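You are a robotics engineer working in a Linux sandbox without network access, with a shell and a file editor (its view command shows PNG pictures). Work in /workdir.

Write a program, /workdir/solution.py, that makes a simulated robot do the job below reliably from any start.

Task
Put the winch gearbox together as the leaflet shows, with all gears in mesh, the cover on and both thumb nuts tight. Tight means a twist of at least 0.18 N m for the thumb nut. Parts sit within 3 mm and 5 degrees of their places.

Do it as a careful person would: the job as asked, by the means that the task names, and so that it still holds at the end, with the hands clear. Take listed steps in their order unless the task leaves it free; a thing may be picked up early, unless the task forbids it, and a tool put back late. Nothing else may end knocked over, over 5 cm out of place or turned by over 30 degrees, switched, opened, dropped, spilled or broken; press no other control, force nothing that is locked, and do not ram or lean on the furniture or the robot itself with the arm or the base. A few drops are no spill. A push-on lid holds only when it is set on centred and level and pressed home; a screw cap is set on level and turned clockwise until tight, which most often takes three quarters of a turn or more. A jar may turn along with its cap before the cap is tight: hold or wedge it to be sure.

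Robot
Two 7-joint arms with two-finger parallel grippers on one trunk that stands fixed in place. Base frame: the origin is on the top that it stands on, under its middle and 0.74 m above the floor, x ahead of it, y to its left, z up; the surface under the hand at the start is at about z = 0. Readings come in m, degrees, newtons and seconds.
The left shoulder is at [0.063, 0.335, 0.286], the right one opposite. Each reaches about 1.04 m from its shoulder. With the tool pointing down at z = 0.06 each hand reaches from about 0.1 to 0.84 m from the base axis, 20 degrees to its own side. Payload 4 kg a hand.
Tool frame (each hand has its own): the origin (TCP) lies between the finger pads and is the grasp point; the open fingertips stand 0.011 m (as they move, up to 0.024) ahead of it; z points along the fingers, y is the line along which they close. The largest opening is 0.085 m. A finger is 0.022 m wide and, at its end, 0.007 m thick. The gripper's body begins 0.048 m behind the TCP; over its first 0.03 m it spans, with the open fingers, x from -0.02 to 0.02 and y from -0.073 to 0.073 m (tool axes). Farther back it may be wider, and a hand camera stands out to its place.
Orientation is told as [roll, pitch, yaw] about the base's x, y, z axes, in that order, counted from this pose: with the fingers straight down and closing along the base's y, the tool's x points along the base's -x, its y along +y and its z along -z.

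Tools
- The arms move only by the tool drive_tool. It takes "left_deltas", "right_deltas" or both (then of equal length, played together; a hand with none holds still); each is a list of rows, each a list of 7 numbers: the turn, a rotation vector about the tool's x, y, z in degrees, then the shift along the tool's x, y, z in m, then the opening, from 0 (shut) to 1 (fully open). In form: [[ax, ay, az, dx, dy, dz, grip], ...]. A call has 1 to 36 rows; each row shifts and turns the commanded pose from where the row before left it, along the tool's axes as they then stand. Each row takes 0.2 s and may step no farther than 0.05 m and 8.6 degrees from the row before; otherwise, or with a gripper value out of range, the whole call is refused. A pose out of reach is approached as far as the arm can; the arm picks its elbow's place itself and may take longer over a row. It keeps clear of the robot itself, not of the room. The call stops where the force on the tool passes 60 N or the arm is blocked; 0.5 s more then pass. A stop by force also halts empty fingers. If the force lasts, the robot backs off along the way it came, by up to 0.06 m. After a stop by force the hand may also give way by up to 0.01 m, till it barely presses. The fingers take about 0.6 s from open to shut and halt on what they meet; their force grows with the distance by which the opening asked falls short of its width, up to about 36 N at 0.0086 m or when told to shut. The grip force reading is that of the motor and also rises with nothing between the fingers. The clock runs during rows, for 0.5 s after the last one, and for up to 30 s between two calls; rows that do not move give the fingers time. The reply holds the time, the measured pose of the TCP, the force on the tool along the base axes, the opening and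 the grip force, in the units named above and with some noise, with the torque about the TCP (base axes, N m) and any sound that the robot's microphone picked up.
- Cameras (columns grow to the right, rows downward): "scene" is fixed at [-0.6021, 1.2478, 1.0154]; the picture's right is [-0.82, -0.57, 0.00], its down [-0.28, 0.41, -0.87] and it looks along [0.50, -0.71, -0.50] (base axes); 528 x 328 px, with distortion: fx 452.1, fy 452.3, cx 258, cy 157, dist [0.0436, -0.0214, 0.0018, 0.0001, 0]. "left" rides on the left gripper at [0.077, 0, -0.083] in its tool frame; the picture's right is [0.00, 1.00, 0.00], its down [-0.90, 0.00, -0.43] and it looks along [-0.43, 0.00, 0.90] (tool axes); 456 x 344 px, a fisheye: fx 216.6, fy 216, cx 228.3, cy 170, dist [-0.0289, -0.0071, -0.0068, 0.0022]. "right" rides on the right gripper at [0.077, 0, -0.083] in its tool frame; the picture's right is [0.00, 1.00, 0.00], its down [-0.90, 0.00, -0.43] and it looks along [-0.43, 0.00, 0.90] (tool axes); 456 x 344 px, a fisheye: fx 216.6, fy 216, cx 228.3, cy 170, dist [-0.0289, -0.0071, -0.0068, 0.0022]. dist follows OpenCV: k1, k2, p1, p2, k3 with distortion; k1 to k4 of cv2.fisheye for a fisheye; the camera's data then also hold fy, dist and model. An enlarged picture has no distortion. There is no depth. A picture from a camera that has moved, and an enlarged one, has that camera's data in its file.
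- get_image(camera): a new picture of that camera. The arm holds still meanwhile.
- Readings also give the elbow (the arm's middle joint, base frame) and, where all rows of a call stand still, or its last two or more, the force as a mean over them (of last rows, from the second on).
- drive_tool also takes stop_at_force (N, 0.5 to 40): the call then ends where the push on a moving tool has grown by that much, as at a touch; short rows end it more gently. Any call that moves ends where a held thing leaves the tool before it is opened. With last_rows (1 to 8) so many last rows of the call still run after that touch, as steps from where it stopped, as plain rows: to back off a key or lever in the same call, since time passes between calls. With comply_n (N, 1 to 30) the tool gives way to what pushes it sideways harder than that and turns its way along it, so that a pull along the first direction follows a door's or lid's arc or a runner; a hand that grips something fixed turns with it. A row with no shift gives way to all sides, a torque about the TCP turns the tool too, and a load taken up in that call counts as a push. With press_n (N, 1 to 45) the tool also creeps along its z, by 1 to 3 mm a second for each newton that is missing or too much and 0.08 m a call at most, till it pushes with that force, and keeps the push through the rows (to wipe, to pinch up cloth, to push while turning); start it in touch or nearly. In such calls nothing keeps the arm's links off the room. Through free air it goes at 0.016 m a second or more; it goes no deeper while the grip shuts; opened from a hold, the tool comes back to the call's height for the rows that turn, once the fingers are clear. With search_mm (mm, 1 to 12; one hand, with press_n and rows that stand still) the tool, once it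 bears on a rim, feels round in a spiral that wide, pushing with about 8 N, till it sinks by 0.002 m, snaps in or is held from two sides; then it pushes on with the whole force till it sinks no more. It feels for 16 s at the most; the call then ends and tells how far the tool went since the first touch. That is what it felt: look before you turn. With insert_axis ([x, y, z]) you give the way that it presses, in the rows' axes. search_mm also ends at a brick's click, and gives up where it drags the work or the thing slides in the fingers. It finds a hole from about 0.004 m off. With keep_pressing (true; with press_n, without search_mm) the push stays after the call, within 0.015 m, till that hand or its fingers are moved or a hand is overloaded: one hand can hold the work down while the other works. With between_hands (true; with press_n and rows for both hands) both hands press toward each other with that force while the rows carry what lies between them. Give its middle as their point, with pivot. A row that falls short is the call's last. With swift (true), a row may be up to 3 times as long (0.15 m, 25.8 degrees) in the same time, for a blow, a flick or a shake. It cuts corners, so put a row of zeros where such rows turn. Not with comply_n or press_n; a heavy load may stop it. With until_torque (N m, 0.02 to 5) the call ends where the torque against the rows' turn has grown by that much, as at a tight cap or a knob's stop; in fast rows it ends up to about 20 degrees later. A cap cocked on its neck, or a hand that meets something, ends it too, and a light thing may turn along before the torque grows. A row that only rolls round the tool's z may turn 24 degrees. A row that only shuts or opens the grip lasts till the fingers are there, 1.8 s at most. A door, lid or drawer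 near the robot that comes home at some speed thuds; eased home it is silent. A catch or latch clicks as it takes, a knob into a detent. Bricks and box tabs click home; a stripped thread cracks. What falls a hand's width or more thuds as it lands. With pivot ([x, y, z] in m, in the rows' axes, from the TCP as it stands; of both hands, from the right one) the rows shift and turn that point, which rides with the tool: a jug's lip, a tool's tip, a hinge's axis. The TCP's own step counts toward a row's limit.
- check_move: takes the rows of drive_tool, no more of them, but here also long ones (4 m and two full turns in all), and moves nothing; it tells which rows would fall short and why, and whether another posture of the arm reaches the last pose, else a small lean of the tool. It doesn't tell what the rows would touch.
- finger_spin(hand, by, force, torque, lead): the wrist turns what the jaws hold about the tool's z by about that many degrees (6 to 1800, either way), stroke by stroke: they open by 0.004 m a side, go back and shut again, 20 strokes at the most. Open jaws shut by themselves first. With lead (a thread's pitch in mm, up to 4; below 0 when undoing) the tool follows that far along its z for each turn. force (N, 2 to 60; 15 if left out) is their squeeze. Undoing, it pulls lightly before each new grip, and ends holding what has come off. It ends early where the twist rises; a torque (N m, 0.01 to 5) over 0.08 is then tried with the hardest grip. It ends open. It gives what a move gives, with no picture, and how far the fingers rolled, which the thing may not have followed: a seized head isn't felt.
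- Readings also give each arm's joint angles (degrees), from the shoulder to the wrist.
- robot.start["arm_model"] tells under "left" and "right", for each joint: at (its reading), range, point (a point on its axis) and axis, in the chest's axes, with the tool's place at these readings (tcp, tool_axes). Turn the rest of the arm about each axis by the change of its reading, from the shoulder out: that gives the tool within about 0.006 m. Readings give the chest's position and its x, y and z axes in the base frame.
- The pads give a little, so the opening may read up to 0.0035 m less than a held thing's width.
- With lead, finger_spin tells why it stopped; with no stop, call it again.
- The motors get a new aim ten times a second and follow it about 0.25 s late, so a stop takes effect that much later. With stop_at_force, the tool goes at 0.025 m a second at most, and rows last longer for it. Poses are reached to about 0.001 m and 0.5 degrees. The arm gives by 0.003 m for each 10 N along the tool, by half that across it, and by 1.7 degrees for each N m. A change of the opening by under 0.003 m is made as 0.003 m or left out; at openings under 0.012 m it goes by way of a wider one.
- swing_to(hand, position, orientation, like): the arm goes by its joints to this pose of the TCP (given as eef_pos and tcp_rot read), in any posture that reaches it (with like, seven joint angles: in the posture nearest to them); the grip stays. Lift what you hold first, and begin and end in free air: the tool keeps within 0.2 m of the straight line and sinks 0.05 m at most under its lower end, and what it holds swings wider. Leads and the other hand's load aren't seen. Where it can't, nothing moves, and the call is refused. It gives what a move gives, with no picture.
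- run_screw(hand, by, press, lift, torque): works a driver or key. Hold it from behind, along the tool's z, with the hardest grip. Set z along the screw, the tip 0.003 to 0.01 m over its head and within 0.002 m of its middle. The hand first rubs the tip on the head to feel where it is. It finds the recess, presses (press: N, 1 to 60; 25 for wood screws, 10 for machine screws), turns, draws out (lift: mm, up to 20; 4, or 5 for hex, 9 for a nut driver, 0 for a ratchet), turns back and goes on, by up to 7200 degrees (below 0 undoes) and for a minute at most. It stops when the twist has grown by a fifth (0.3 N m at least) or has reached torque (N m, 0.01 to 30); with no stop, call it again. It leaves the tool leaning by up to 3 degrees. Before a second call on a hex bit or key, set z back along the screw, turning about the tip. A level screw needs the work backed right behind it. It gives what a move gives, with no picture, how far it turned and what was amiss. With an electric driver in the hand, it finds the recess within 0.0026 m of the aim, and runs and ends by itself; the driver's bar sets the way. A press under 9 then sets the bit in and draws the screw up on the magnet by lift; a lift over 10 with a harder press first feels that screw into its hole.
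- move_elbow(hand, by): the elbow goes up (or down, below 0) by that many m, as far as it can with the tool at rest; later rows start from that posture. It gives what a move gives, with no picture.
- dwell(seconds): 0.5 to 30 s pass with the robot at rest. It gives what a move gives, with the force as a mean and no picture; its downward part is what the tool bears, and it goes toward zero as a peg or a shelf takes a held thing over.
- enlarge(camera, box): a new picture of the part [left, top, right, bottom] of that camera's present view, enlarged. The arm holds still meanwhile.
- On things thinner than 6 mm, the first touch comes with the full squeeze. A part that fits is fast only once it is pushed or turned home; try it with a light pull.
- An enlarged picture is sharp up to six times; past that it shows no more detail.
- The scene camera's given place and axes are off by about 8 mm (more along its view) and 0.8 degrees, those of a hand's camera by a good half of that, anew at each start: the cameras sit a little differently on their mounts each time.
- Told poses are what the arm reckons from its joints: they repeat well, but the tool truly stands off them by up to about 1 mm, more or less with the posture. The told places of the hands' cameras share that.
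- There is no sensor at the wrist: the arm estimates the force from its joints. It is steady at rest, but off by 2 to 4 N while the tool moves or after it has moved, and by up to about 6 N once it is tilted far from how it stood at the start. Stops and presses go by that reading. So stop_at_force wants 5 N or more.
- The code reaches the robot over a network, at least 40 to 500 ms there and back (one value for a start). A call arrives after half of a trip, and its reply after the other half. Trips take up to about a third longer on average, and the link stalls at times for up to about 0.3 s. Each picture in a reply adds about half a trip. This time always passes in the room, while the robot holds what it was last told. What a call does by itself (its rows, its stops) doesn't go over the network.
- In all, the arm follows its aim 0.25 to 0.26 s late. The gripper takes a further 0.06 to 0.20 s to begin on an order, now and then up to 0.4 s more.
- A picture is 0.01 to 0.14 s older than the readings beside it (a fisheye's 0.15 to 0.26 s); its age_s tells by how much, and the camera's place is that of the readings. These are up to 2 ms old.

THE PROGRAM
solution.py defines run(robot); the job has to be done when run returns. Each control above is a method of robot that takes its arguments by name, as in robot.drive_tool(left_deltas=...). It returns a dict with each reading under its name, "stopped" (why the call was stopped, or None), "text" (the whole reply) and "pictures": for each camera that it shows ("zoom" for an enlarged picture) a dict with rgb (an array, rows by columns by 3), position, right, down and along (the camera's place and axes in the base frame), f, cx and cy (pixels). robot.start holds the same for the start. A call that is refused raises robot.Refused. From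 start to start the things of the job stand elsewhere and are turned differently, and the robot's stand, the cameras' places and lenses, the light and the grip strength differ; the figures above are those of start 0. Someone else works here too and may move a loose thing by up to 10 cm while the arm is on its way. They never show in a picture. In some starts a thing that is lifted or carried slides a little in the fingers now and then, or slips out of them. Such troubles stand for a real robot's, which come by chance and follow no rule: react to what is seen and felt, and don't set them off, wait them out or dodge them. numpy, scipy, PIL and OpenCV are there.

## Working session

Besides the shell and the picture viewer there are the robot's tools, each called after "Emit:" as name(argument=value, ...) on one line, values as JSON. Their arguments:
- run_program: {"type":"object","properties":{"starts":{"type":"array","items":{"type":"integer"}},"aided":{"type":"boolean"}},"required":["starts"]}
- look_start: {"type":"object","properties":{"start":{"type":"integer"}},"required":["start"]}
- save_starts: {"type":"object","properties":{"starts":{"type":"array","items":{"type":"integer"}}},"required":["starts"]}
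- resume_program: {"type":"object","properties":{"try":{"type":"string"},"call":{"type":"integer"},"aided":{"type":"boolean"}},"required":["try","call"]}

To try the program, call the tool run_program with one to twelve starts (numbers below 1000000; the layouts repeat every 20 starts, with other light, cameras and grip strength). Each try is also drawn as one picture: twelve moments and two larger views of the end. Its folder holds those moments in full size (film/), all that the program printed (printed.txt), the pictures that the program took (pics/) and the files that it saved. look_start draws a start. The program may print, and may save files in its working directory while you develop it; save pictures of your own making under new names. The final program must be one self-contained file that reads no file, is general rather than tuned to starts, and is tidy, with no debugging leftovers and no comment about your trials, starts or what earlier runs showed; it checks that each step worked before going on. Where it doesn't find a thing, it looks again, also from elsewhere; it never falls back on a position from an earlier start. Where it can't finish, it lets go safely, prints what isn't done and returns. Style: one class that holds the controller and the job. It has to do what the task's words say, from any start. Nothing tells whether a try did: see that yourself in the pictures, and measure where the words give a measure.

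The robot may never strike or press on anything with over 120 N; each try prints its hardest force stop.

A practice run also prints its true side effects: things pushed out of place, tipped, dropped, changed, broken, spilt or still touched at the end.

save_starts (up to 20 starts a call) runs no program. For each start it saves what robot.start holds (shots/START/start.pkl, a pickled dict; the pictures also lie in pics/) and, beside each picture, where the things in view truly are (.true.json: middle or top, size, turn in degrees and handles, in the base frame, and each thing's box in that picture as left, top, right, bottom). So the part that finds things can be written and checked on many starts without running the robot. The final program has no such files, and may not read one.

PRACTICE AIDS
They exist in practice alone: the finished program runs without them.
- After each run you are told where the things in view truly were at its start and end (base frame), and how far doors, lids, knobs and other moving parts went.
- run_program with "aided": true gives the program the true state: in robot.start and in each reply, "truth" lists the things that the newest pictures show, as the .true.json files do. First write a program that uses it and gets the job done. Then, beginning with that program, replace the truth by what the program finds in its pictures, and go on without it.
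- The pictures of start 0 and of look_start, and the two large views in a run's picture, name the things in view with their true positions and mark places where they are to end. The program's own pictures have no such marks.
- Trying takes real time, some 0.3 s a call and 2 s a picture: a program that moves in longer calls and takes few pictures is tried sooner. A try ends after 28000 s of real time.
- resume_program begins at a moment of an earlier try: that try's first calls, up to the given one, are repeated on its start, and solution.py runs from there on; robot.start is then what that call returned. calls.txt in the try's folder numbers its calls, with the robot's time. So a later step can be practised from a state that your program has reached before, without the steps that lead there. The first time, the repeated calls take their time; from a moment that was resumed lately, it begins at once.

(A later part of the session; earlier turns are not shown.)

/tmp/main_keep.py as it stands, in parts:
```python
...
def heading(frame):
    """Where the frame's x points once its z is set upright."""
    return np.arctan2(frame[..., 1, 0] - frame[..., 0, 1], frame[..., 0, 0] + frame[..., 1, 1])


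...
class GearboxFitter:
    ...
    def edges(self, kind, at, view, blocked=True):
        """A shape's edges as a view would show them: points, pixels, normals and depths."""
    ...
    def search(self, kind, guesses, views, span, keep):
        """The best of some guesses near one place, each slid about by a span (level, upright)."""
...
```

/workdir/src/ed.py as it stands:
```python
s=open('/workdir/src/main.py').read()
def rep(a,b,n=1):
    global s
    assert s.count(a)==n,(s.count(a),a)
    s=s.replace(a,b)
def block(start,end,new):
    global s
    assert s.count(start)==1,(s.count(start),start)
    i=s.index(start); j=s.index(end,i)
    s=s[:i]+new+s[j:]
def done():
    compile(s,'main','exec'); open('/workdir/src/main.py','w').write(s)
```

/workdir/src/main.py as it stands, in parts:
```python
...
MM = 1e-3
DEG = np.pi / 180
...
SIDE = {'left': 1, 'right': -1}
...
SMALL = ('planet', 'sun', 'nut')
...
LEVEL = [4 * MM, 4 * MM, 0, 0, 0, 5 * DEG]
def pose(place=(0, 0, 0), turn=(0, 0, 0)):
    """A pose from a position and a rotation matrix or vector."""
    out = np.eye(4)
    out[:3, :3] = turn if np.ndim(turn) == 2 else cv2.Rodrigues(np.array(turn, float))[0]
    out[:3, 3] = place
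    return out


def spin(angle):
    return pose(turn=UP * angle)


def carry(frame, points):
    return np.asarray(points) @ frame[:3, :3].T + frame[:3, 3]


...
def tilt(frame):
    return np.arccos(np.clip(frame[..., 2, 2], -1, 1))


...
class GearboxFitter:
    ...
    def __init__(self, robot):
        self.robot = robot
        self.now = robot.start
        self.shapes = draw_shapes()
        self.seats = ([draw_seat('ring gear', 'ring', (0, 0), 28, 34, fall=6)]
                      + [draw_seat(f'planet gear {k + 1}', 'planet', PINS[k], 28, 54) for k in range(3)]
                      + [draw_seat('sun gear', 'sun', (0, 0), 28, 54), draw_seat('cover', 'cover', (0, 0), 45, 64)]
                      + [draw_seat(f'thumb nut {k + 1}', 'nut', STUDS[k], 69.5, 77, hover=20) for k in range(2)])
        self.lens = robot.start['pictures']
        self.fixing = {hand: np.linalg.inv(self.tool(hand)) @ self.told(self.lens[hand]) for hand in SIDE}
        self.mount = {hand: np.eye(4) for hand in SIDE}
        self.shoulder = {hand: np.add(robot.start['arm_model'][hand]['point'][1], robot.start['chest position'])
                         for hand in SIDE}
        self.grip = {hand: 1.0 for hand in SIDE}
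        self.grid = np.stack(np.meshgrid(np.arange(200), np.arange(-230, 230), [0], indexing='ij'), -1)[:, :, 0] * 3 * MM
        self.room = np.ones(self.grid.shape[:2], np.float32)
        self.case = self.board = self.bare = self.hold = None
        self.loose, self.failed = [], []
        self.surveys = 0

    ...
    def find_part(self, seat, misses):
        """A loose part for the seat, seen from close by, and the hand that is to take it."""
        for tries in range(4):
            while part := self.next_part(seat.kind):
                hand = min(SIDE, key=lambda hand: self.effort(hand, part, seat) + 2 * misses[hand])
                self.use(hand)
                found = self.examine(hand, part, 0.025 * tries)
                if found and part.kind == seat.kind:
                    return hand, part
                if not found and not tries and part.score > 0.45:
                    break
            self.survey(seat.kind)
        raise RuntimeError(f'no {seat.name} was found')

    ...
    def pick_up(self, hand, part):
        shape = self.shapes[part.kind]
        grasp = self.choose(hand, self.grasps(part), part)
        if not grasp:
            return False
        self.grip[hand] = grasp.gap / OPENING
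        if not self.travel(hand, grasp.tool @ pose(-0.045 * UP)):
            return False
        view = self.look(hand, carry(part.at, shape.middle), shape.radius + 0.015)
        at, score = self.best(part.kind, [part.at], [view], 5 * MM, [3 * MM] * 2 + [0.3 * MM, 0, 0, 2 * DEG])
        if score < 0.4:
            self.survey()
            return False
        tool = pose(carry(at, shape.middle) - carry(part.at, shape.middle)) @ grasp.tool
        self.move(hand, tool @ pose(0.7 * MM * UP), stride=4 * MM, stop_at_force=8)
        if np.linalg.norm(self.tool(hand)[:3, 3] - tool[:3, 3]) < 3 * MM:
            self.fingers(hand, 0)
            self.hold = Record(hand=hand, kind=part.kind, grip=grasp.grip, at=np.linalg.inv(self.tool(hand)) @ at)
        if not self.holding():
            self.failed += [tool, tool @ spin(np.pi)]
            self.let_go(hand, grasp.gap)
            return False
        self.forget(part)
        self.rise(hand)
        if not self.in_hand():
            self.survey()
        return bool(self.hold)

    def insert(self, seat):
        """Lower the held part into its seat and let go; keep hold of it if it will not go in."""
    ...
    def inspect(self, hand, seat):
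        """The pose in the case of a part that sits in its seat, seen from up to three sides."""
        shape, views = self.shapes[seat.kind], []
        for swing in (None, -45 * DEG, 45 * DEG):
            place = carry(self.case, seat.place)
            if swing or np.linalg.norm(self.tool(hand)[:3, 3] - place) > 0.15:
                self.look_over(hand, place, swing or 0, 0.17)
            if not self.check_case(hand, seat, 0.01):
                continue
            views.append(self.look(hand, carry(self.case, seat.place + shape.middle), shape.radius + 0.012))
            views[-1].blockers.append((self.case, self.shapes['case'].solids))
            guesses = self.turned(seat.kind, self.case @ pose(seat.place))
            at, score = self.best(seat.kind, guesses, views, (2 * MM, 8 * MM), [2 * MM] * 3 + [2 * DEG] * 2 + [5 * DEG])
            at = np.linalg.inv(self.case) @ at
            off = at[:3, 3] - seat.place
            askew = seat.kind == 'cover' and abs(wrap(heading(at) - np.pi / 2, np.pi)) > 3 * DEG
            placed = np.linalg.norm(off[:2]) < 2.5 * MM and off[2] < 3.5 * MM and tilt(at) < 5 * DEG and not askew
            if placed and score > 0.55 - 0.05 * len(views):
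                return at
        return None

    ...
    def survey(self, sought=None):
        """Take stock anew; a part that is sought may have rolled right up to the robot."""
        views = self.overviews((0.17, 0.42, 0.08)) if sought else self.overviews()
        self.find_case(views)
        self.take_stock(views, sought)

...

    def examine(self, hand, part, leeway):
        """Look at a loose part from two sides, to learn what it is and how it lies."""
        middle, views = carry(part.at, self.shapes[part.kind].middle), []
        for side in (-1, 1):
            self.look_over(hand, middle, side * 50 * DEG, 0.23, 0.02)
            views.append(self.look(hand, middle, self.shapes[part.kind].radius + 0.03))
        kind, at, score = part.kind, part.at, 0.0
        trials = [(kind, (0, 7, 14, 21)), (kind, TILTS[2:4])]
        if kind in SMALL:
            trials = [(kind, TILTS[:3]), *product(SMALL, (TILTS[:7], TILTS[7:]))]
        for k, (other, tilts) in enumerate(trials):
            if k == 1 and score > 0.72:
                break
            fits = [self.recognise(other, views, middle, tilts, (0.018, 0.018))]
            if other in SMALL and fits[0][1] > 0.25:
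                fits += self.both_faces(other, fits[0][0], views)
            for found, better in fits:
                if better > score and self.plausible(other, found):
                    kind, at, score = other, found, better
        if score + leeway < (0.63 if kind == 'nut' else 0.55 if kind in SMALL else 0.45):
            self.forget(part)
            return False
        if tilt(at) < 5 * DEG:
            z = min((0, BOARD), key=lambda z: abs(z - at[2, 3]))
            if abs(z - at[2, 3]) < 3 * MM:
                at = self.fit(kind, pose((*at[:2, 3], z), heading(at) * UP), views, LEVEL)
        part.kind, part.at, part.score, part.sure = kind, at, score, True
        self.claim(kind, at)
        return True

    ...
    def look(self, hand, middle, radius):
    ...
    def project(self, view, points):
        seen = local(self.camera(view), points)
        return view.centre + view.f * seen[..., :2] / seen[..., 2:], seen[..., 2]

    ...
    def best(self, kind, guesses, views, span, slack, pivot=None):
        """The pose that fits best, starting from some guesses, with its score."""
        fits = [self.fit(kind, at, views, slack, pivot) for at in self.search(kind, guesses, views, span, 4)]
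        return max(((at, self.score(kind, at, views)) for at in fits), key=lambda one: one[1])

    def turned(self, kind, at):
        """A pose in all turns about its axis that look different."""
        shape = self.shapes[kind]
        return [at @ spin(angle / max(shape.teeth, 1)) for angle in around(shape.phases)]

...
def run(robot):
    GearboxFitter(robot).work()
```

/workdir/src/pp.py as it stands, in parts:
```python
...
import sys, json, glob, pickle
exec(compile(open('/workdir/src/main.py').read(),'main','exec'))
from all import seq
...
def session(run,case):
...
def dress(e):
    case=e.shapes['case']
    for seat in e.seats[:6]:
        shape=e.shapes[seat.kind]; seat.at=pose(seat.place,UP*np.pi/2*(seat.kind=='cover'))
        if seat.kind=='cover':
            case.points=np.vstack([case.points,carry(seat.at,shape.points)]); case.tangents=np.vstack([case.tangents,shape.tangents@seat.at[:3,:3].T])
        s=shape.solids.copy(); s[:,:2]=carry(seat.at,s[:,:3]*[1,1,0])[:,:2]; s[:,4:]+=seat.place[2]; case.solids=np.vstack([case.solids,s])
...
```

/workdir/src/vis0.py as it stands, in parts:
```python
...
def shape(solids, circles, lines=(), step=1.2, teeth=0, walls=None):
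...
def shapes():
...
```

View /workdir/tmp/o.png

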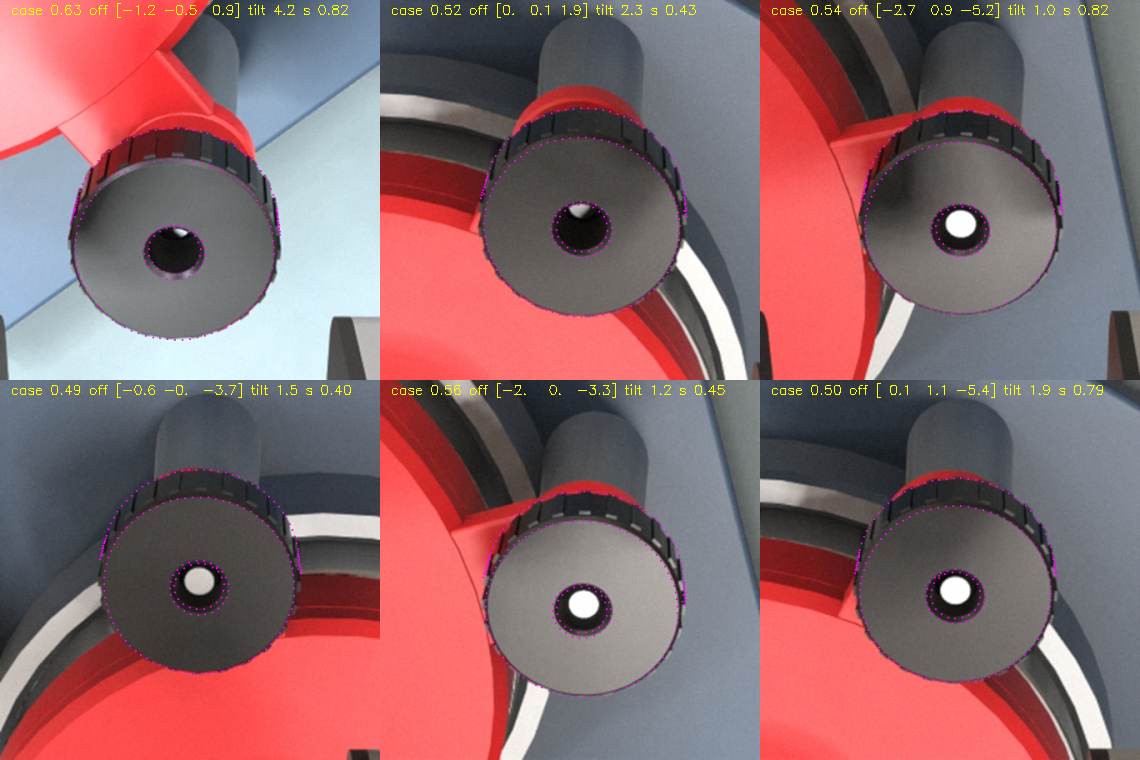

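```bash
cd /workdir/runs; python3 - <<'EOF'
import glob,re,collections
st=collections.Counter(); ex=[]
for r in sorted(glob.glob('02[0-5]_*')+glob.glob('019_*')):
    try: L=open(r+'/log.txt').read().split('\n')
    except: continue
    k=0
    while k<len(L):
        if '> inspect' in L[k]:
            j=k+1; ind=L[k].index('>'); F=[]
            while j<len(L) and len(L[j])>ind and L[j][ind]==' ':
                if 'best inspect' in L[j]: F.append(L[j])
                j+=1
            ok=j<len(L) and '< inspect' in L[j]
            kind=L[k].split()[6]
            st[kind,len(F),ok]+=1
            if len(F)>1:
                T=[re.search(r't([\d.]+)\] s(\S+)(?: TRUE d\[(.*?)\])?',f) for f in F]
                ex.append('%s %s %s %s '%(r,L[k].split()[0],kind,ok)+' | '.join('t%s s%s d[%s]'%t.groups() for t in T))
        k+=1
for k in sorted(st): print(k,st[k])
for e in ex:
    s=[float(x) for x in re.findall(r' s([-\d.]+)',e)]
    if max(s)>0.4: print(e[:200])
EOF
```

```text
('cover', 0, False) 1
('cover', 1, True) 42
('planet', 1, True) 141
('planet', 3, False) 3
('ring', 1, True) 51
('ring', 3, False) 6
('sun', 1, True) 43
('thumb', 1, True) 230
('thumb', 2, True) 13
('thumb', 3, False) 1
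021_start64 408 thumb True t1.7 s0.85 d[0.2, 0.6, 0.6] | t0.8 s0.83 d[0.4, 0.8, 1.2]
021_start74 350 thumb True t1.3 s0.70 d[-2.1, -1.0, 1.8] | t2.0 s0.61 d[-1.6, -0.8, 2.5]
021_start78 417 thumb True t1.3 s0.85 d[-0.7, -0.1, 1.3] | t2.2 s0.66 d[-0.1, -0.2, 1.6]
024_start83 360 thumb True t0.5 s0.90 d[0.4, 0.5, 0.9] | t1.9 s0.58 d[1.7, -0.0, 2.2]
024_start86 625 thumb True t1.3 s0.79 d[-0.5, 1.2, 1.6] | t1.3 s0.66 d[0.1, 0.8, 2.8]
024_start91 583 thumb True t1.2 s0.78 d[-0.1, -0.5, 1.9] | t0.7 s0.59 d[0.2, -0.5, 1.8]
025_start116 301 thumb True t2.8 s0.65 d[-0.1, 0.9, 2.1] | t2.0 s0.54 d[0.4, 0.5, 2.7]
025_start116 336 thumb True t1.2 s0.73 d[-0.0, 1.0, 2.1] | t2.3 s0.49 d[0.5, 0.8, 2.6]
025_start116 368 thumb True t2.9 s0.64 d[-0.1, 0.8, 2.5] | t2.3 s0.49 d[0.5, 0.5, 3.0]
025_start116 407 thumb True t2.1 s0.72 d[-0.1, 1.1, 1.9] | t2.1 s0.50 d[0.7, 0.7, 2.9]
025_start116 441 thumb True t1.3 s0.76 d[-0.8, 0.9, 1.9] | t2.2 s0.58 d[-0.1, 0.6, 2.7]
025_start138 363 thumb True t1.2 s0.87 d[-0.3, 1.7, 1.5] | t1.0 s0.65 d[0.5, 1.2, 2.7]
025_start138 396 thumb True t1.3 s0.87 d[-0.2, 1.4, 1.4] | t0.6 s0.69 d[0.5, 1.0, 2.3]
```

```bash
cd /workdir/src; cat > /tmp/e2.py <<'EOF'
import sys; sys.path.insert(0,'/workdir/src')
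from ed import *
rep("""        shape, views = self.shapes[seat.kind], []
        for swing in (None, -45 * DEG, 45 * DEG):
""","""        shape = self.shapes[seat.kind]
        for swing in (None, -45 * DEG, 45 * DEG):
""")
rep("""            views.append(self.look(hand, carry(self.case, seat.place + shape.middle), shape.radius + 0.012))
            views[-1].blockers.append((self.case, self.shapes['case'].solids))
            guesses = self.turned(seat.kind, self.case @ pose(seat.place))
            at, score = self.best(seat.kind, guesses, views, (2 * MM, 8 * MM), [2 * MM] * 3 + [2 * DEG] * 2 + [5 * DEG])
""","""            view = self.look(hand, carry(self.case, seat.place + shape.middle), shape.radius + 0.012)
            view.blockers.append((self.case, self.shapes['case'].solids))
            guesses = self.turned(seat.kind, self.case @ pose(seat.place))
            slack = [2 * MM] * 3 + [2 * DEG] * 2 + [5 * DEG]
            at, score = self.best(seat.kind, guesses, [view], (2 * MM, 8 * MM), slack)
""")
rep("""            placed = np.linalg.norm(off[:2]) < 2.5 * MM and off[2] < 3.5 * MM and tilt(at) < 5 * DEG and not askew
            if placed and score > 0.55 - 0.05 * len(views):
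""","""            if score > 0.5 and max(np.linalg.norm(off[:2]), off[2]) < 3.5 * MM and tilt(at) < 5 * DEG and not askew:
""")
rep("""        if score < 0.4:
            self.survey()
""","""        if score < 0.4:
            self.failed.append(grasp.tool)
            self.survey()
""")
rep("""        for tries in range(4):
            while part""","""        for tries in range(5):
            while part""")
rep("self.examine(hand, part, 0.025 * tries)","self.examine(hand, part, tries)")
rep("""    def examine(self, hand, part, leeway):
        \"\"\"Look at a loose part from two sides, to learn what it is and how it lies.\"\"\"
""","""    def examine(self, hand, part, tries):
        \"\"\"Look at a loose part from two sides, others at each try, to learn what it is and how it lies.\"\"\"
""")
rep("side * 50 * DEG, 0.23, 0.02)","(side * 50 + 20 * np.sin(2 * tries)) * DEG, 0.23, 0.02)")
rep("""        if score + leeway < (0.63 if kind == 'nut' else 0.55 if kind in SMALL else 0.45):
""","""        least = (0.63 if kind == 'nut' else 0.55) - 0.025 * tries if kind in SMALL else 0.45
        if score < least:
""")
rep("""        self.grid = np.stack(np.meshgrid(np.arange(200), np.arange(-230, 230), [0], indexing='ij'), -1)[:, :, 0] * 3 * MM
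""","""        self.grid = np.moveaxis(np.mgrid[0:200, -230:230, 0:1], 0, -1)[:, :, 0] * 3 * MM
""")
done()
EOF
python3 /tmp/e2.py; diff main_v6.py main.py | grep -c '^>' ; python3 -c "
import numpy as np
a=np.stack(np.meshgrid(np.arange(200), np.arange(-230, 230), [0], indexing='ij'), -1)[:, :, 0]*3*1e-3; b=np.moveaxis(np.mgrid[0:200, -230:230, 0:1], 0, -1)[:, :, 0]*3*1e-3; print(a.shape,b.shape,(a==b).all(),b.flags['C_CONTIGUOUS'])"; awk 'length>120{print FILENAME": "FNR": "length}' main.py
cat > p2.py <<'EOF'
from pp import *
def trial(run,case,upto,kind,ks):
    e,view,n=session(run,case)
    if upto==6: dress(e)
    else:
        for seat in e.seats[:upto]:
            s=e.shapes[seat.kind].solids.copy(); s[:,:2]+=seat.place[:2]; s[:,4:]+=seat.place[2]
            if seat.kind=='ring': e.shapes['case'].solids=np.vstack([e.shapes['case'].solids,s])
    c0=e.case
    for a,b in ks:
      for hand in SIDE:
        res=[]
        for flip in (0,np.pi):
            e.case=c0@spin(flip); v=view(a,hand); at,s=e.best('case',[e.case@spin(x*DEG) for x in (-3,0,3)],[v],0.01,LEVEL); res.append((s,at))
        s,e.case=max(res,key=lambda r:r[0]); v=view(b,hand); v.blockers.append((e.case,e.shapes['case'].solids)); mid=np.array(v.image.shape[1::-1])/2
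        seat=min([x for x in e.seats if x.kind==kind],key=lambda x:np.linalg.norm(e.project(v,carry(e.case,x.place+e.shapes[kind].middle))[0]-mid))
        at,score=e.best(kind,e.turned(kind,e.case@pose(seat.place)),[v],(2*MM,8*MM),[2*MM]*3+[2*DEG]*2+[5*DEG]); rel=np.linalg.inv(e.case)@at
        print(' ',run[-3:],kind,b,hand,'case %.2f off %s tilt %.1f s %.2f'%(s,np.round((rel[:3,3]-seat.place)*1e3,1),tilt(rel)/DEG,score))
print('EMPTY SEATS')
trial('027_start208',(0.342,-0.05),0,'ring',[(74,75),(78,79),(81,82)])
trial('027_start201',(0.342,-0.1),1,'planet',[(138,139),(141,142),(144,145)])
trial('027_start206',(0.342,0.0),4,'sun',[(339,340),(342,343),(345,346)])
trial('027_start201',(0.342,-0.1),6,'nut',[(408,409),(411,412),(414,415)])
print('FILLED')
trial('027_start211',(0.292,0.0),6,'nut',[(496,497),(500,501),(503,504)])
trial('027_start206',(0.342,0.0),6,'nut',[(451,452),(454,455),(456,457),(505,506),(508,509)])
EOF
python3 p2.py | grep -v True
```

```text
15
(200, 460, 3) (200, 460, 3) True False
main.py: 1051: 121
main.py: 1262: 124
EMPTY SEATS
  208 ring 75 left case 0.78 off [-0.  -2.5 -6.4] tilt 4.1 s 0.32
  208 ring 75 right case 0.57 off [ 0.3 -0.9 -7.9] tilt 1.2 s 0.31
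  208 ring 79 left case 0.75 off [ 1.1 -2.3 -7.1] tilt 2.5 s 0.35
  208 ring 79 right case 0.53 off [ 0.8 -1.4 -3.8] tilt 3.1 s 0.32
  208 ring 82 left case 0.81 off [ 2.9  0.3 -8.5] tilt 2.3 s 0.30
  208 ring 82 right case 0.54 off [ 2.9 -1.7  1.9] tilt 0.8 s 0.36
  201 planet 139 left case 0.66 off [-0.3 -2.6  1.4] tilt 3.1 s 0.07
  201 planet 139 right case 0.57 off [ 1.6  1.3 -1.2] tilt 5.5 s 0.07
  201 planet 142 left case 0.73 off [ 0.2 -2.1 -2.2] tilt 3.5 s 0.10
  201 planet 142 right case 0.53 off [ 0.5 -3.2  5.2] tilt 3.7 s 0.09
  201 planet 145 left case 0.68 off [ 0.4 -2.7  0.6] tilt 2.3 s 0.09
  201 planet 145 right case 0.54 off [0.2 1.3 0.6] tilt 0.8 s 0.09
  206 sun 340 left case 0.49 off [ 4.   4.  -3.2] tilt 3.3 s 0.10
  206 sun 340 right case 0.68 off [ 2.4  2.9 -4.8] tilt 1.7 s 0.13
  206 sun 343 left case 0.49 off [-0.4 -0.6  2.4] tilt 1.6 s 0.15
  206 sun 343 right case 0.68 off [ 1.7  0.1 -1.1] tilt 3.5 s 0.16
  206 sun 346 left case 0.48 off [ 1.7  1.  -1.5] tilt 4.1 s 0.12
  206 sun 346 right case 0.68 off [1.4 0.1 2.5] tilt 4.1 s 0.12
  201 nut 409 left case 0.35 off [ 0.8  0.7 -8. ] tilt 1.9 s 0.08
  201 nut 409 right case 0.28 off [ 1.5  0.3 -8. ] tilt 0.8 s 0.11
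  201 nut 412 left case 0.54 off [ 1.9 -3.1  8.1] tilt 1.2 s 0.04
  201 nut 412 right case 0.47 off [ 0.4 -0.8 -6.6] tilt 1.2 s 0.10
  201 nut 415 left case 0.67 off [-1.  -2.2 -2.9] tilt 1.0 s 0.15
  201 nut 415 right case 0.58 off [-0.9 -1.1  1. ] tilt 0.7 s 0.15
FILLED
  211 nut 497 left case 0.52 off [-3.   1.3 -5.5] tilt 0.5 s 0.82
  211 nut 497 right case 0.51 off [-2.8  1.  -5.2] tilt 1.0 s 0.82
  211 nut 501 left case 0.45 off [-0.   0.3 -5. ] tilt 1.7 s 0.68
  211 nut 501 right case 0.44 off [ 0.5 -1.5 -4.1] tilt 1.6 s 0.67
  211 nut 504 left case 0.54 off [ 3.  -1.2 -5.4] tilt 0.7 s 0.85
  211 nut 504 right case 0.54 off [ 3.3 -0.7 -5.4] tilt 1.3 s 0.85
  206 nut 452 left case 0.63 off [-2.7  0.   1.1] tilt 1.7 s 0.85
  206 nut 452 right case 0.43 off [1.2 1.  6.2] tilt 1.9 s 0.85
  206 nut 455 left case 0.73 off [ 0.5 -0.1  1.2] tilt 1.9 s 0.90
  206 nut 455 right case 0.39 off [-2.6 -1.8  6.4] tilt 1.6 s 0.85
  206 nut 457 left case 0.72 off [ 0.5 -0.1  1.2] tilt 1.8 s 0.89
  206 nut 457 right case 0.38 off [2.6 1.7 6.3] tilt 1.6 s 0.88
  206 nut 506 left case 0.63 off [-3.3 -0.3 -5.2] tilt 1.7 s 0.87
  206 nut 506 right case 0.48 off [-1.9  0.1 -0.2] tilt 1.5 s 0.87
  206 nut 509 left case 0.72 off [ 0.9 -0.  -4.8] tilt 2.0 s 0.85
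  206 nut 509 right case 0.37 off [-2.8 -2.   0.7] tilt 1.5 s 0.85
```

```bash
cd /workdir/src; cat > p3.py <<'EOF'
from pp import *
O=[]
for run,case,hand,ks in (('027_start211',(0.292,0.0),'right',(496,500,503)),('027_start206',(0.342,0.0),'left',(451,505,508))):
    e,view,n=session(run,case); dress(e); c0=e.case
    for a in ks:
        v=view(a,hand); F=[e.best('case',[c0@spin(x*DEG)],[v],0.01,LEVEL) for x in (-3,0,3)]
        print(a,[(np.round((f[0]-c0)[:2,3]*1e3,1).tolist(),round((heading(f[0])-heading(c0))/DEG,1),round(f[1],2)) for f in F])
        at=max(F,key=lambda f:f[1])[0]; im=v.rgb[...,::-1].copy()
        for u in e.edges('case',at,v)[1]:
            x,y=np.round(u).astype(int); im[y:y+2,x:x+2]=(0,255,255)
        O.append(cv2.resize(im,(510,510),interpolation=cv2.INTER_AREA))
cv2.imwrite('/workdir/tmp/o.png',np.vstack([np.hstack(O[:3]),np.hstack(O[3:])]))
EOF
python3 p3.py | grep -v True
```

```text
496 [([3.3, 5.1], np.float64(-0.9), 0.49), ([3.4, 5.0], np.float64(0.4), 0.51), ([3.3, 4.9], np.float64(0.9), 0.51)]
500 [([3.7, -3.9], np.float64(-0.5), 0.41), ([3.0, -4.6], np.float64(0.3), 0.43), ([3.0, -4.3], np.float64(0.3), 0.44)]
503 [([3.6, 4.9], np.float64(-0.9), 0.53), ([3.8, 5.0], np.float64(-0.3), 0.52), ([3.4, 5.0], np.float64(1.4), 0.54)]
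451 [([1.9, 0.7], np.float64(-1.2), 0.63), ([1.9, 0.7], np.float64(-1.2), 0.63), ([1.7, 0.7], np.float64(1.3), 0.59)]
505 [([2.3, 1.8], np.float64(-1.1), 0.63), ([2.3, 1.8], np.float64(-1.1), 0.63), ([2.4, 1.7], np.float64(0.8), 0.59)]
508 [([1.9, 1.0], np.float64(-0.3), 0.72), ([1.9, 0.9], np.float64(-0.3), 0.72), ([1.9, 1.0], np.float64(-0.3), 0.72)]
```

View /workdir/tmp/o.png

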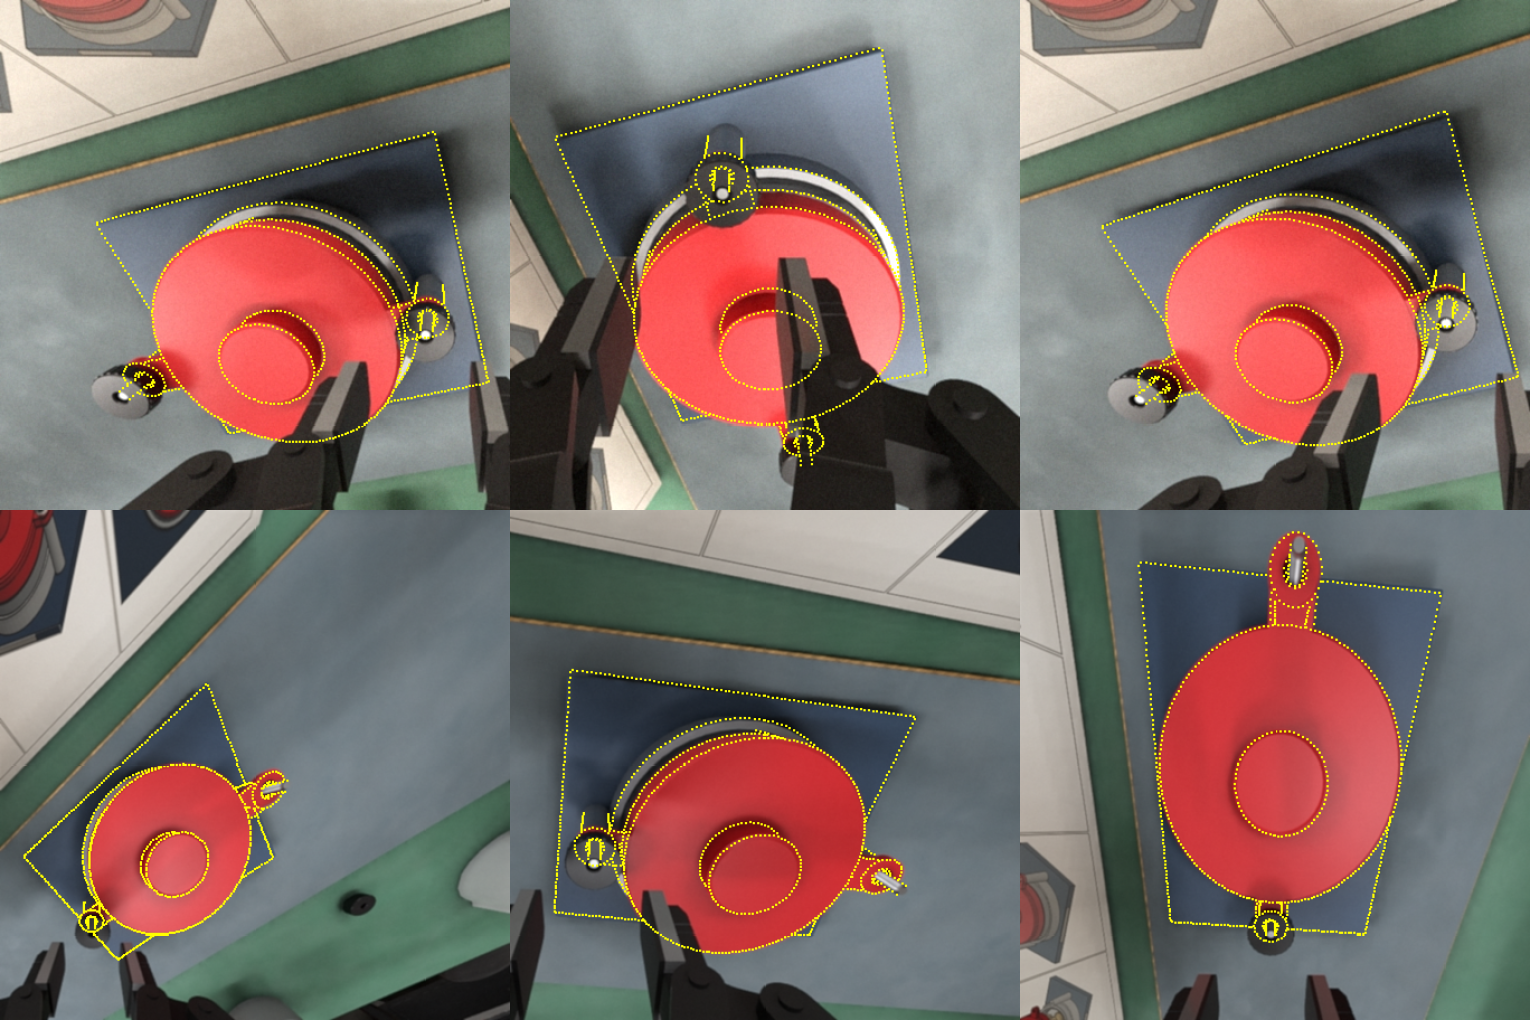

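```bash
cd /workdir/src; sed -i "s/'right',(496,500,503)/'left',(496,500,503)/" p3.py; python3 p3.py; python3 all.py ../runs/027_start211 30 60 190 ../tmp/s211.png; grep -h "mount" ../runs/025_start*/log.txt | cut -c18-140
```

```text
left True [ 5.9  5.2 -0.3] [ 2.92e-01 -1.00e-04  1.20e-02] -0.24317846615965621
right True [ 1.4  1.  -1.7] [ 0.2939 -0.      0.012 ] -0.16792206671978488
496 [([-0.0, 0.9], np.float64(-1.1), 0.49), ([-0.1, 0.7], np.float64(0.7), 0.52), ([-0.1, 0.7], np.float64(0.7), 0.52)]
500 [([-0.5, 1.1], np.float64(-0.1), 0.45), ([-0.5, 1.1], np.float64(-0.1), 0.45), ([-0.5, 1.1], np.float64(-0.1), 0.45)]
503 [([0.2, 0.7], np.float64(-1.0), 0.53), ([0.1, 0.6], np.float64(0.9), 0.54), ([0.1, 0.7], np.float64(1.0), 0.53)]
left True [1.5 2.5 6.4] [ 0.3429 -0.0006  0.012 ] -0.5167411496071461
right True [-1.5 -1.2 -2.1] [ 0.3422 -0.0015  0.012 ] -0.13561909664717772
451 [([1.9, 0.7], np.float64(-1.2), 0.63), ([1.9, 0.7], np.float64(-1.2), 0.63), ([1.7, 0.7], np.float64(1.3), 0.59)]
505 [([2.3, 1.8], np.float64(-1.1), 0.63), ([2.3, 1.8], np.float64(-1.1), 0.63), ([2.4, 1.7], np.float64(0.8), 0.59)]
508 [([1.9, 1.0], np.float64(-0.3), 0.72), ([1.9, 0.9], np.float64(-0.3), 0.72), ([1.9, 1.0], np.float64(-0.3), 0.72)]
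  mount left [-0.  4. -7.] [ 0.04 -0.32  0.32] case [0.3434 -0.0499 0.0120 h-0.1 t0.0] TRUE d[1.4, 0.1, -10.0] dyaw 89.9 ti
  mount right [-1.8  1.2  0. ] [-0.02  0.41  0.27] case [0.3412 -0.0516 0.0120 h-0.0 t0.0] TRUE d[-0.8, -1.6, -10.0] dyaw 9
  mount left [-5.8  4.   3.9] [ 0.3  -0.05  0.41] case [0.3428 -0.0507 0.0120 h-0.1 t0.0] TRUE d[0.8, -0.7, -10.0] dyaw 89.
  mount right [0.5 4.1 0.9] [ 0.15 -0.16  0.25] case [0.3409 -0.0511 0.0120 h0.0 t0.0] TRUE d[-1.1, -1.1, -10.0] dyaw -90.0
  mount left [-4.3  2.5  3.7] [0.56 0.38 0.25] case [0.3422 -0.1492 0.0120 h-0.4 t0.0] TRUE d[0.2, 0.8, -10.0] dyaw 89.6 ti
  mount right [-2.4 -1.3  6.3] [0.38 0.5  0.14] case [0.3419 -0.1514 0.0120 h-0.2 t0.0] TRUE d[-0.1, -1.4, -10.0] dyaw 89.8
  mount left [-0.4  1.9 -7.7] [0.05 0.2  0.27] case [0.3424 -0.0506 0.0120 h-0.3 t0.0] TRUE d[0.4, -0.6, -10.0] dyaw 89.7 t
  mount right [-0.6  0.3  3.9] [-0.01 -0.07  0.21] case [0.3401 -0.0488 0.0120 h-0.0 t0.0] TRUE d[-1.9, 1.2, -10.0] dyaw 90
  mount left [-0.1  4.  -0.6] [-0.16  0.16  0.42] case [0.3420 -0.1505 0.0120 h-0.0 t0.0] TRUE d[0.0, -0.5, -10.0] dyaw 90.
  mount right [ 6.   1.7 -2.8] [ 0.21 -0.15  0.29] case [0.3416 -0.1484 0.0120 h-0.1 t0.0] TRUE d[-0.4, 1.6, -10.0] dyaw 89
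 - drive_ r 10 {'until_torque': 0.5} [0.3405, -0.2263, 0.1066] F [1.0, -0.8, 0.0] gap 0.0264 18.4 stopped in row 7 (right h
  mount left [-3.5  1.7 -1.7] [0.17 0.29 0.36] case [0.3424 -0.1489 0.0120 h-0.3 t0.0] TRUE d[0.4, 1.1, -10.0] dyaw 89.7 ti
  mount right [-3.5  2.8 -5.8] [-0.05  0.2   0.54] case [0.3434 -0.1506 0.0120 h-0.1 t0.0] TRUE d[1.4, -0.6, -10.0] dyaw 89
  mount left [ -0.1   2.4 -10. ] [0.55 0.04 0.24] case [0.3420 -0.1502 0.0120 h-0.3 t0.0] TRUE d[0.0, -0.2, -10.0] dyaw 89.
  mount right [-0.5 -2.3 -6.1] [ 0.53  0.33 -0.07] case [0.3407 -0.1488 0.0120 h-0.0 t0.0] TRUE d[-1.3, 1.2, -10.0] dyaw 90
  mount left [-2.2  3.1 -2.5] [ 0.53 -0.08 -0.11] case [0.3431 -0.1505 0.0120 h-0.2 t0.0] TRUE d[1.1, -0.5, -10.0] dyaw 89.
  mount right [-2.6  3.6  0.8] [0.22 0.46 0.23] case [0.3403 -0.1517 0.0120 h0.1 t0.0] TRUE d[-1.7, -1.7, -10.0] dyaw -89.9
  mount left [ 0.8 -0.4  8.8] [0.14 0.38 0.37] case [0.2921 -0.1498 0.0120 h179.5 t0.0] TRUE d[0.1, 0.2, -10.0] dyaw 89.5 t
  mount right [ 2.9  2.9 14. ] [-0.01 -0.09  0.22] case [0.2927 -0.1513 0.0120 h0.1 t0.0] TRUE d[0.7, -1.3, -10.0] dyaw -89
  mount left [-0.9 -0.4  3.6] [0.4  0.21 0.24] case [0.2937 -0.2001 0.0120 h-0.2 t0.0] TRUE d[1.7, -0.1, -10.0] dyaw 89.8 t
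  mount right [ -2.6   7.1 -14. ] [ 0.29  0.38 -0.02] case [0.2913 -0.2021 0.0120 h-0.2 t0.0] TRUE d[-0.7, -2.1, -10.0] dya
  mount left [-3.1  2.5 -7.4] [0.1  0.33 0.66] case [0.3414 -0.1500 0.0120 h-0.4 t0.0] TRUE d[-0.6, -0.0, -10.0] dyaw 89.6 
  mount right [-3.1 -3.8 -3.1] [ 0.42 -0.13  0.48] case [0.3412 -0.1500 0.0120 h-0.3 t0.0] TRUE d[-0.8, -0.0, -10.0] dyaw 8
  mount left [-0.2  0.4  5.6] [0.32 0.43 0.77] case [0.2922 -0.1991 0.0120 h-0.4 t0.0] TRUE d[0.2, 0.9, -10.0] dyaw 89.6 ti
  mount right [ -4.    3.8 -11.4] [ 0.21  0.16 -0.18] case [0.2937 -0.1993 0.0120 h0.0 t0.0] TRUE d[1.7, 0.7, -10.0] dyaw -
```

```bash
cd /workdir/runs; python3 - <<'EOF'
import glob,re,collections,numpy as np
S=collections.defaultdict(list); low=[]
for r in sorted(glob.glob('02[0-5]_*')+glob.glob('019_*')):
    try: L=open(r+'/log.txt').read().split('\n')
    except: continue
    cur=None
    for l in L:
        m=re.search(r'> fit_in (\w+)',l)
        if m: cur=m[1]
        m=re.search(r'best (check_case|pick_up|in_hand|inspect) (\w+) .*?\] s([-\d.]+)(?: TRUE d\[(.*?)\])?',l)
        if m:
            S[m[1],cur].append(float(m[3]))
            if m[1]=='check_case' and float(m[3])<0.5: low.append((r[4:],l.split()[0],cur,m[3],m[4]))
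for k in sorted(S): print(k,len(S[k]),np.round(np.percentile(S[k],[0,1,5,25,50]),2))
for x in low: print(x)
EOF
```

```text
('check_case', 'cover') 139 [0.4  0.41 0.46 0.58 0.63]
('check_case', 'planet') 436 [0.53 0.57 0.61 0.67 0.72]
('check_case', 'ring') 173 [0.47 0.53 0.58 0.65 0.7 ]
('check_case', 'sun') 132 [0.56 0.56 0.61 0.66 0.72]
('check_case', 'thumb') 426 [0.49 0.52 0.55 0.61 0.66]
('in_hand', 'cover') 141 [0.39 0.41 0.49 0.59 0.61]
('in_hand', 'planet') 508 [0.18 0.54 0.61 0.7  0.74]
('in_hand', 'ring') 162 [0.13 0.43 0.64 0.7  0.73]
('in_hand', 'sun') 171 [0.47 0.49 0.55 0.63 0.69]
('in_hand', 'thumb') 370 [0.31 0.49 0.62 0.77 0.83]
('inspect', 'cover') 42 [0.62 0.64 0.67 0.71 0.74]
('inspect', 'planet') 150 [0.06 0.08 0.1  0.76 0.8 ]
('inspect', 'ring') 69 [0.1  0.13 0.18 0.36 0.82]
('inspect', 'sun') 43 [0.56 0.57 0.62 0.66 0.68]
('inspect', 'thumb') 259 [0.12 0.37 0.61 0.73 0.8 ]
('pick_up', 'cover') 48 [0.06 0.35 0.69 0.76 0.8 ]
('pick_up', 'planet') 216 [-0.01  0.04  0.42  0.76  0.81]
('pick_up', 'ring') 81 [0.   0.01 0.02 0.71 0.77]
('pick_up', 'sun') 79 [0.01 0.47 0.62 0.69 0.74]
('pick_up', 'thumb') 153 [0.01 0.34 0.51 0.76 0.83]
('start42', '224', 'cover', '0.49', '-0.7, 0.5, -10.0')
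('start46', '238', 'cover', '0.49', '-0.5, 1.5, -10.0')
('start48', '399', 'cover', '0.42', '0.9, 2.0, -10.0')
('start48', '401', 'cover', '0.43', '0.9, 2.1, -10.0')
('start50', '218', 'cover', '0.41', '-0.3, 2.2, -10.0')
('start50', '220', 'cover', '0.40', '-0.3, 2.5, -10.0')
('start50', '222', 'cover', '0.44', '-0.4, 1.9, -10.0')
('start55', '269', 'cover', '0.46', '1.1, 1.8, -10.0')
('start56', '246', 'cover', '0.46', '-0.1, -0.1, -10.0')
('start57', '227', 'cover', '0.48', '0.4, -0.7, -10.0')
('start58', '278', 'cover', '0.46', '2.3, -1.0, -10.0')
('start58', '495', 'thumb', '0.49', '0.5, 1.0, -10.0')
('start74', '61', 'ring', '0.47', '-1.6, -2.1, -10.0')
```

```bash
cd /workdir/runs; python3 - <<'EOF'
import glob,re
for r in sorted(glob.glob('02[0-5]_*')+glob.glob('019_*')):
    L=open(r+'/log.txt').read().split('\n'); cur=None; out=[]
    for l in L:
        m=re.search(r'> fit_in (\w+)',l)
        if m: cur=m[1]
        m=re.search(r'best (check_case|in_hand) (\w+) .*?\] s([-\d.]+)',l)
        if m and cur=='cover': out.append(m[1][0]+m[3][1:])
    if out: print(r,' '.join(out))
EOF
```

```text
019_start40 i.59 i.59 c.70 i.61 c.66 c.53
019_start42 i.62 i.63 c.71 i.59 c.65 c.49
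019_start43 i.60 i.61 c.76 i.60 c.65 c.51
019_start46 i.61 i.63 c.63 i.61 c.63 c.49
019_start48 i.61 i.55 c.62 i.56 c.58 c.42 c.43 c.51
019_start50 i.53 i.49 i.50 c.59 i.45 i.51 c.63 i.50 i.50 c.52 i.50 c.55 c.41 c.40 c.44
019_start55 i.61 i.58 c.67 i.58 c.60 c.46
019_start56 i.61 i.57 c.63 i.59 c.61 c.46
019_start57 i.59 i.59 c.70 i.59 c.65 c.48
019_start58 i.59 i.58 c.66 i.60 c.67 c.46
021_start59 i.61 i.58 c.62 i.57 c.53 c.52
021_start61 i.64 i.45 i.61 c.63 i.59 c.55 c.59
021_start64 i.63 i.61 c.65 i.62 c.58 c.61
021_start66 i.67 i.63 c.69 i.64 c.59 c.64
021_start67 i.58 i.58 c.62 i.59 c.59 c.57
021_start68 i.70 i.66 c.69 i.65 c.64 c.67
021_start69 i.62 i.58 c.59 i.58 c.54 c.57
021_start72 i.64 i.62 c.64 i.63 c.55 c.59
021_start73 i.59 i.60 c.68 i.61 c.62 c.64
021_start74 i.55 i.57 c.58 i.59 c.52 c.55
021_start78 i.61 i.60 c.65 i.60 c.66 c.63
022_start66 i.67 i.63 c.69 i.64 c.59 c.64
023_start66 i.67 i.63 c.69 i.64 c.59 c.64
024_start81 i.70 i.65 c.67 i.63 c.60 c.62
024_start83 i.64 i.65 c.72 i.66 c.64 c.66
024_start85 i.68 i.66 c.74 i.67 c.68 c.71
024_start86 i.71 i.67 c.79 i.67 c.63 c.73
024_start91 i.63 i.63 c.69 i.62 c.65 c.67
024_start93 i.65 i.45 c.71 i.48 c.68 i.46 c.68 i.39 i.60 c.61 i.63 c.57 i.62 c.56 c.62
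024_start95 i.72 i.65 c.68 i.65 c.61 c.63
024_start97 i.59 i.61 c.66 i.61 c.60 c.60
025_start100 i.53 i.55 c.59 i.56 c.54 c.55
025_start102 i.63 i.65 c.69 i.66 c.67 c.67
025_start104 i.56 i.57 c.61 i.59 c.59 c.58
025_start108 i.70 i.68 c.74 i.67 c.64 c.69
025_start109 i.66 i.63 c.68 i.63 c.63 c.62
025_start110 i.66 i.66 c.70 i.66 c.63 c.64
025_start112 i.69 i.67 c.68 i.67 c.58 c.63
025_start114 i.62 i.63 c.66 i.64 c.63 c.63
025_start116 i.60 i.62 c.71 i.62 c.68 c.65
025_start118 i.62 i.61 c.63 i.61 c.59 c.57
025_start119 i.62 i.39 i.57 c.60 i.56 c.55 c.55
025_start138 i.65 i.64 c.69 i.65 c.64 c.65
```

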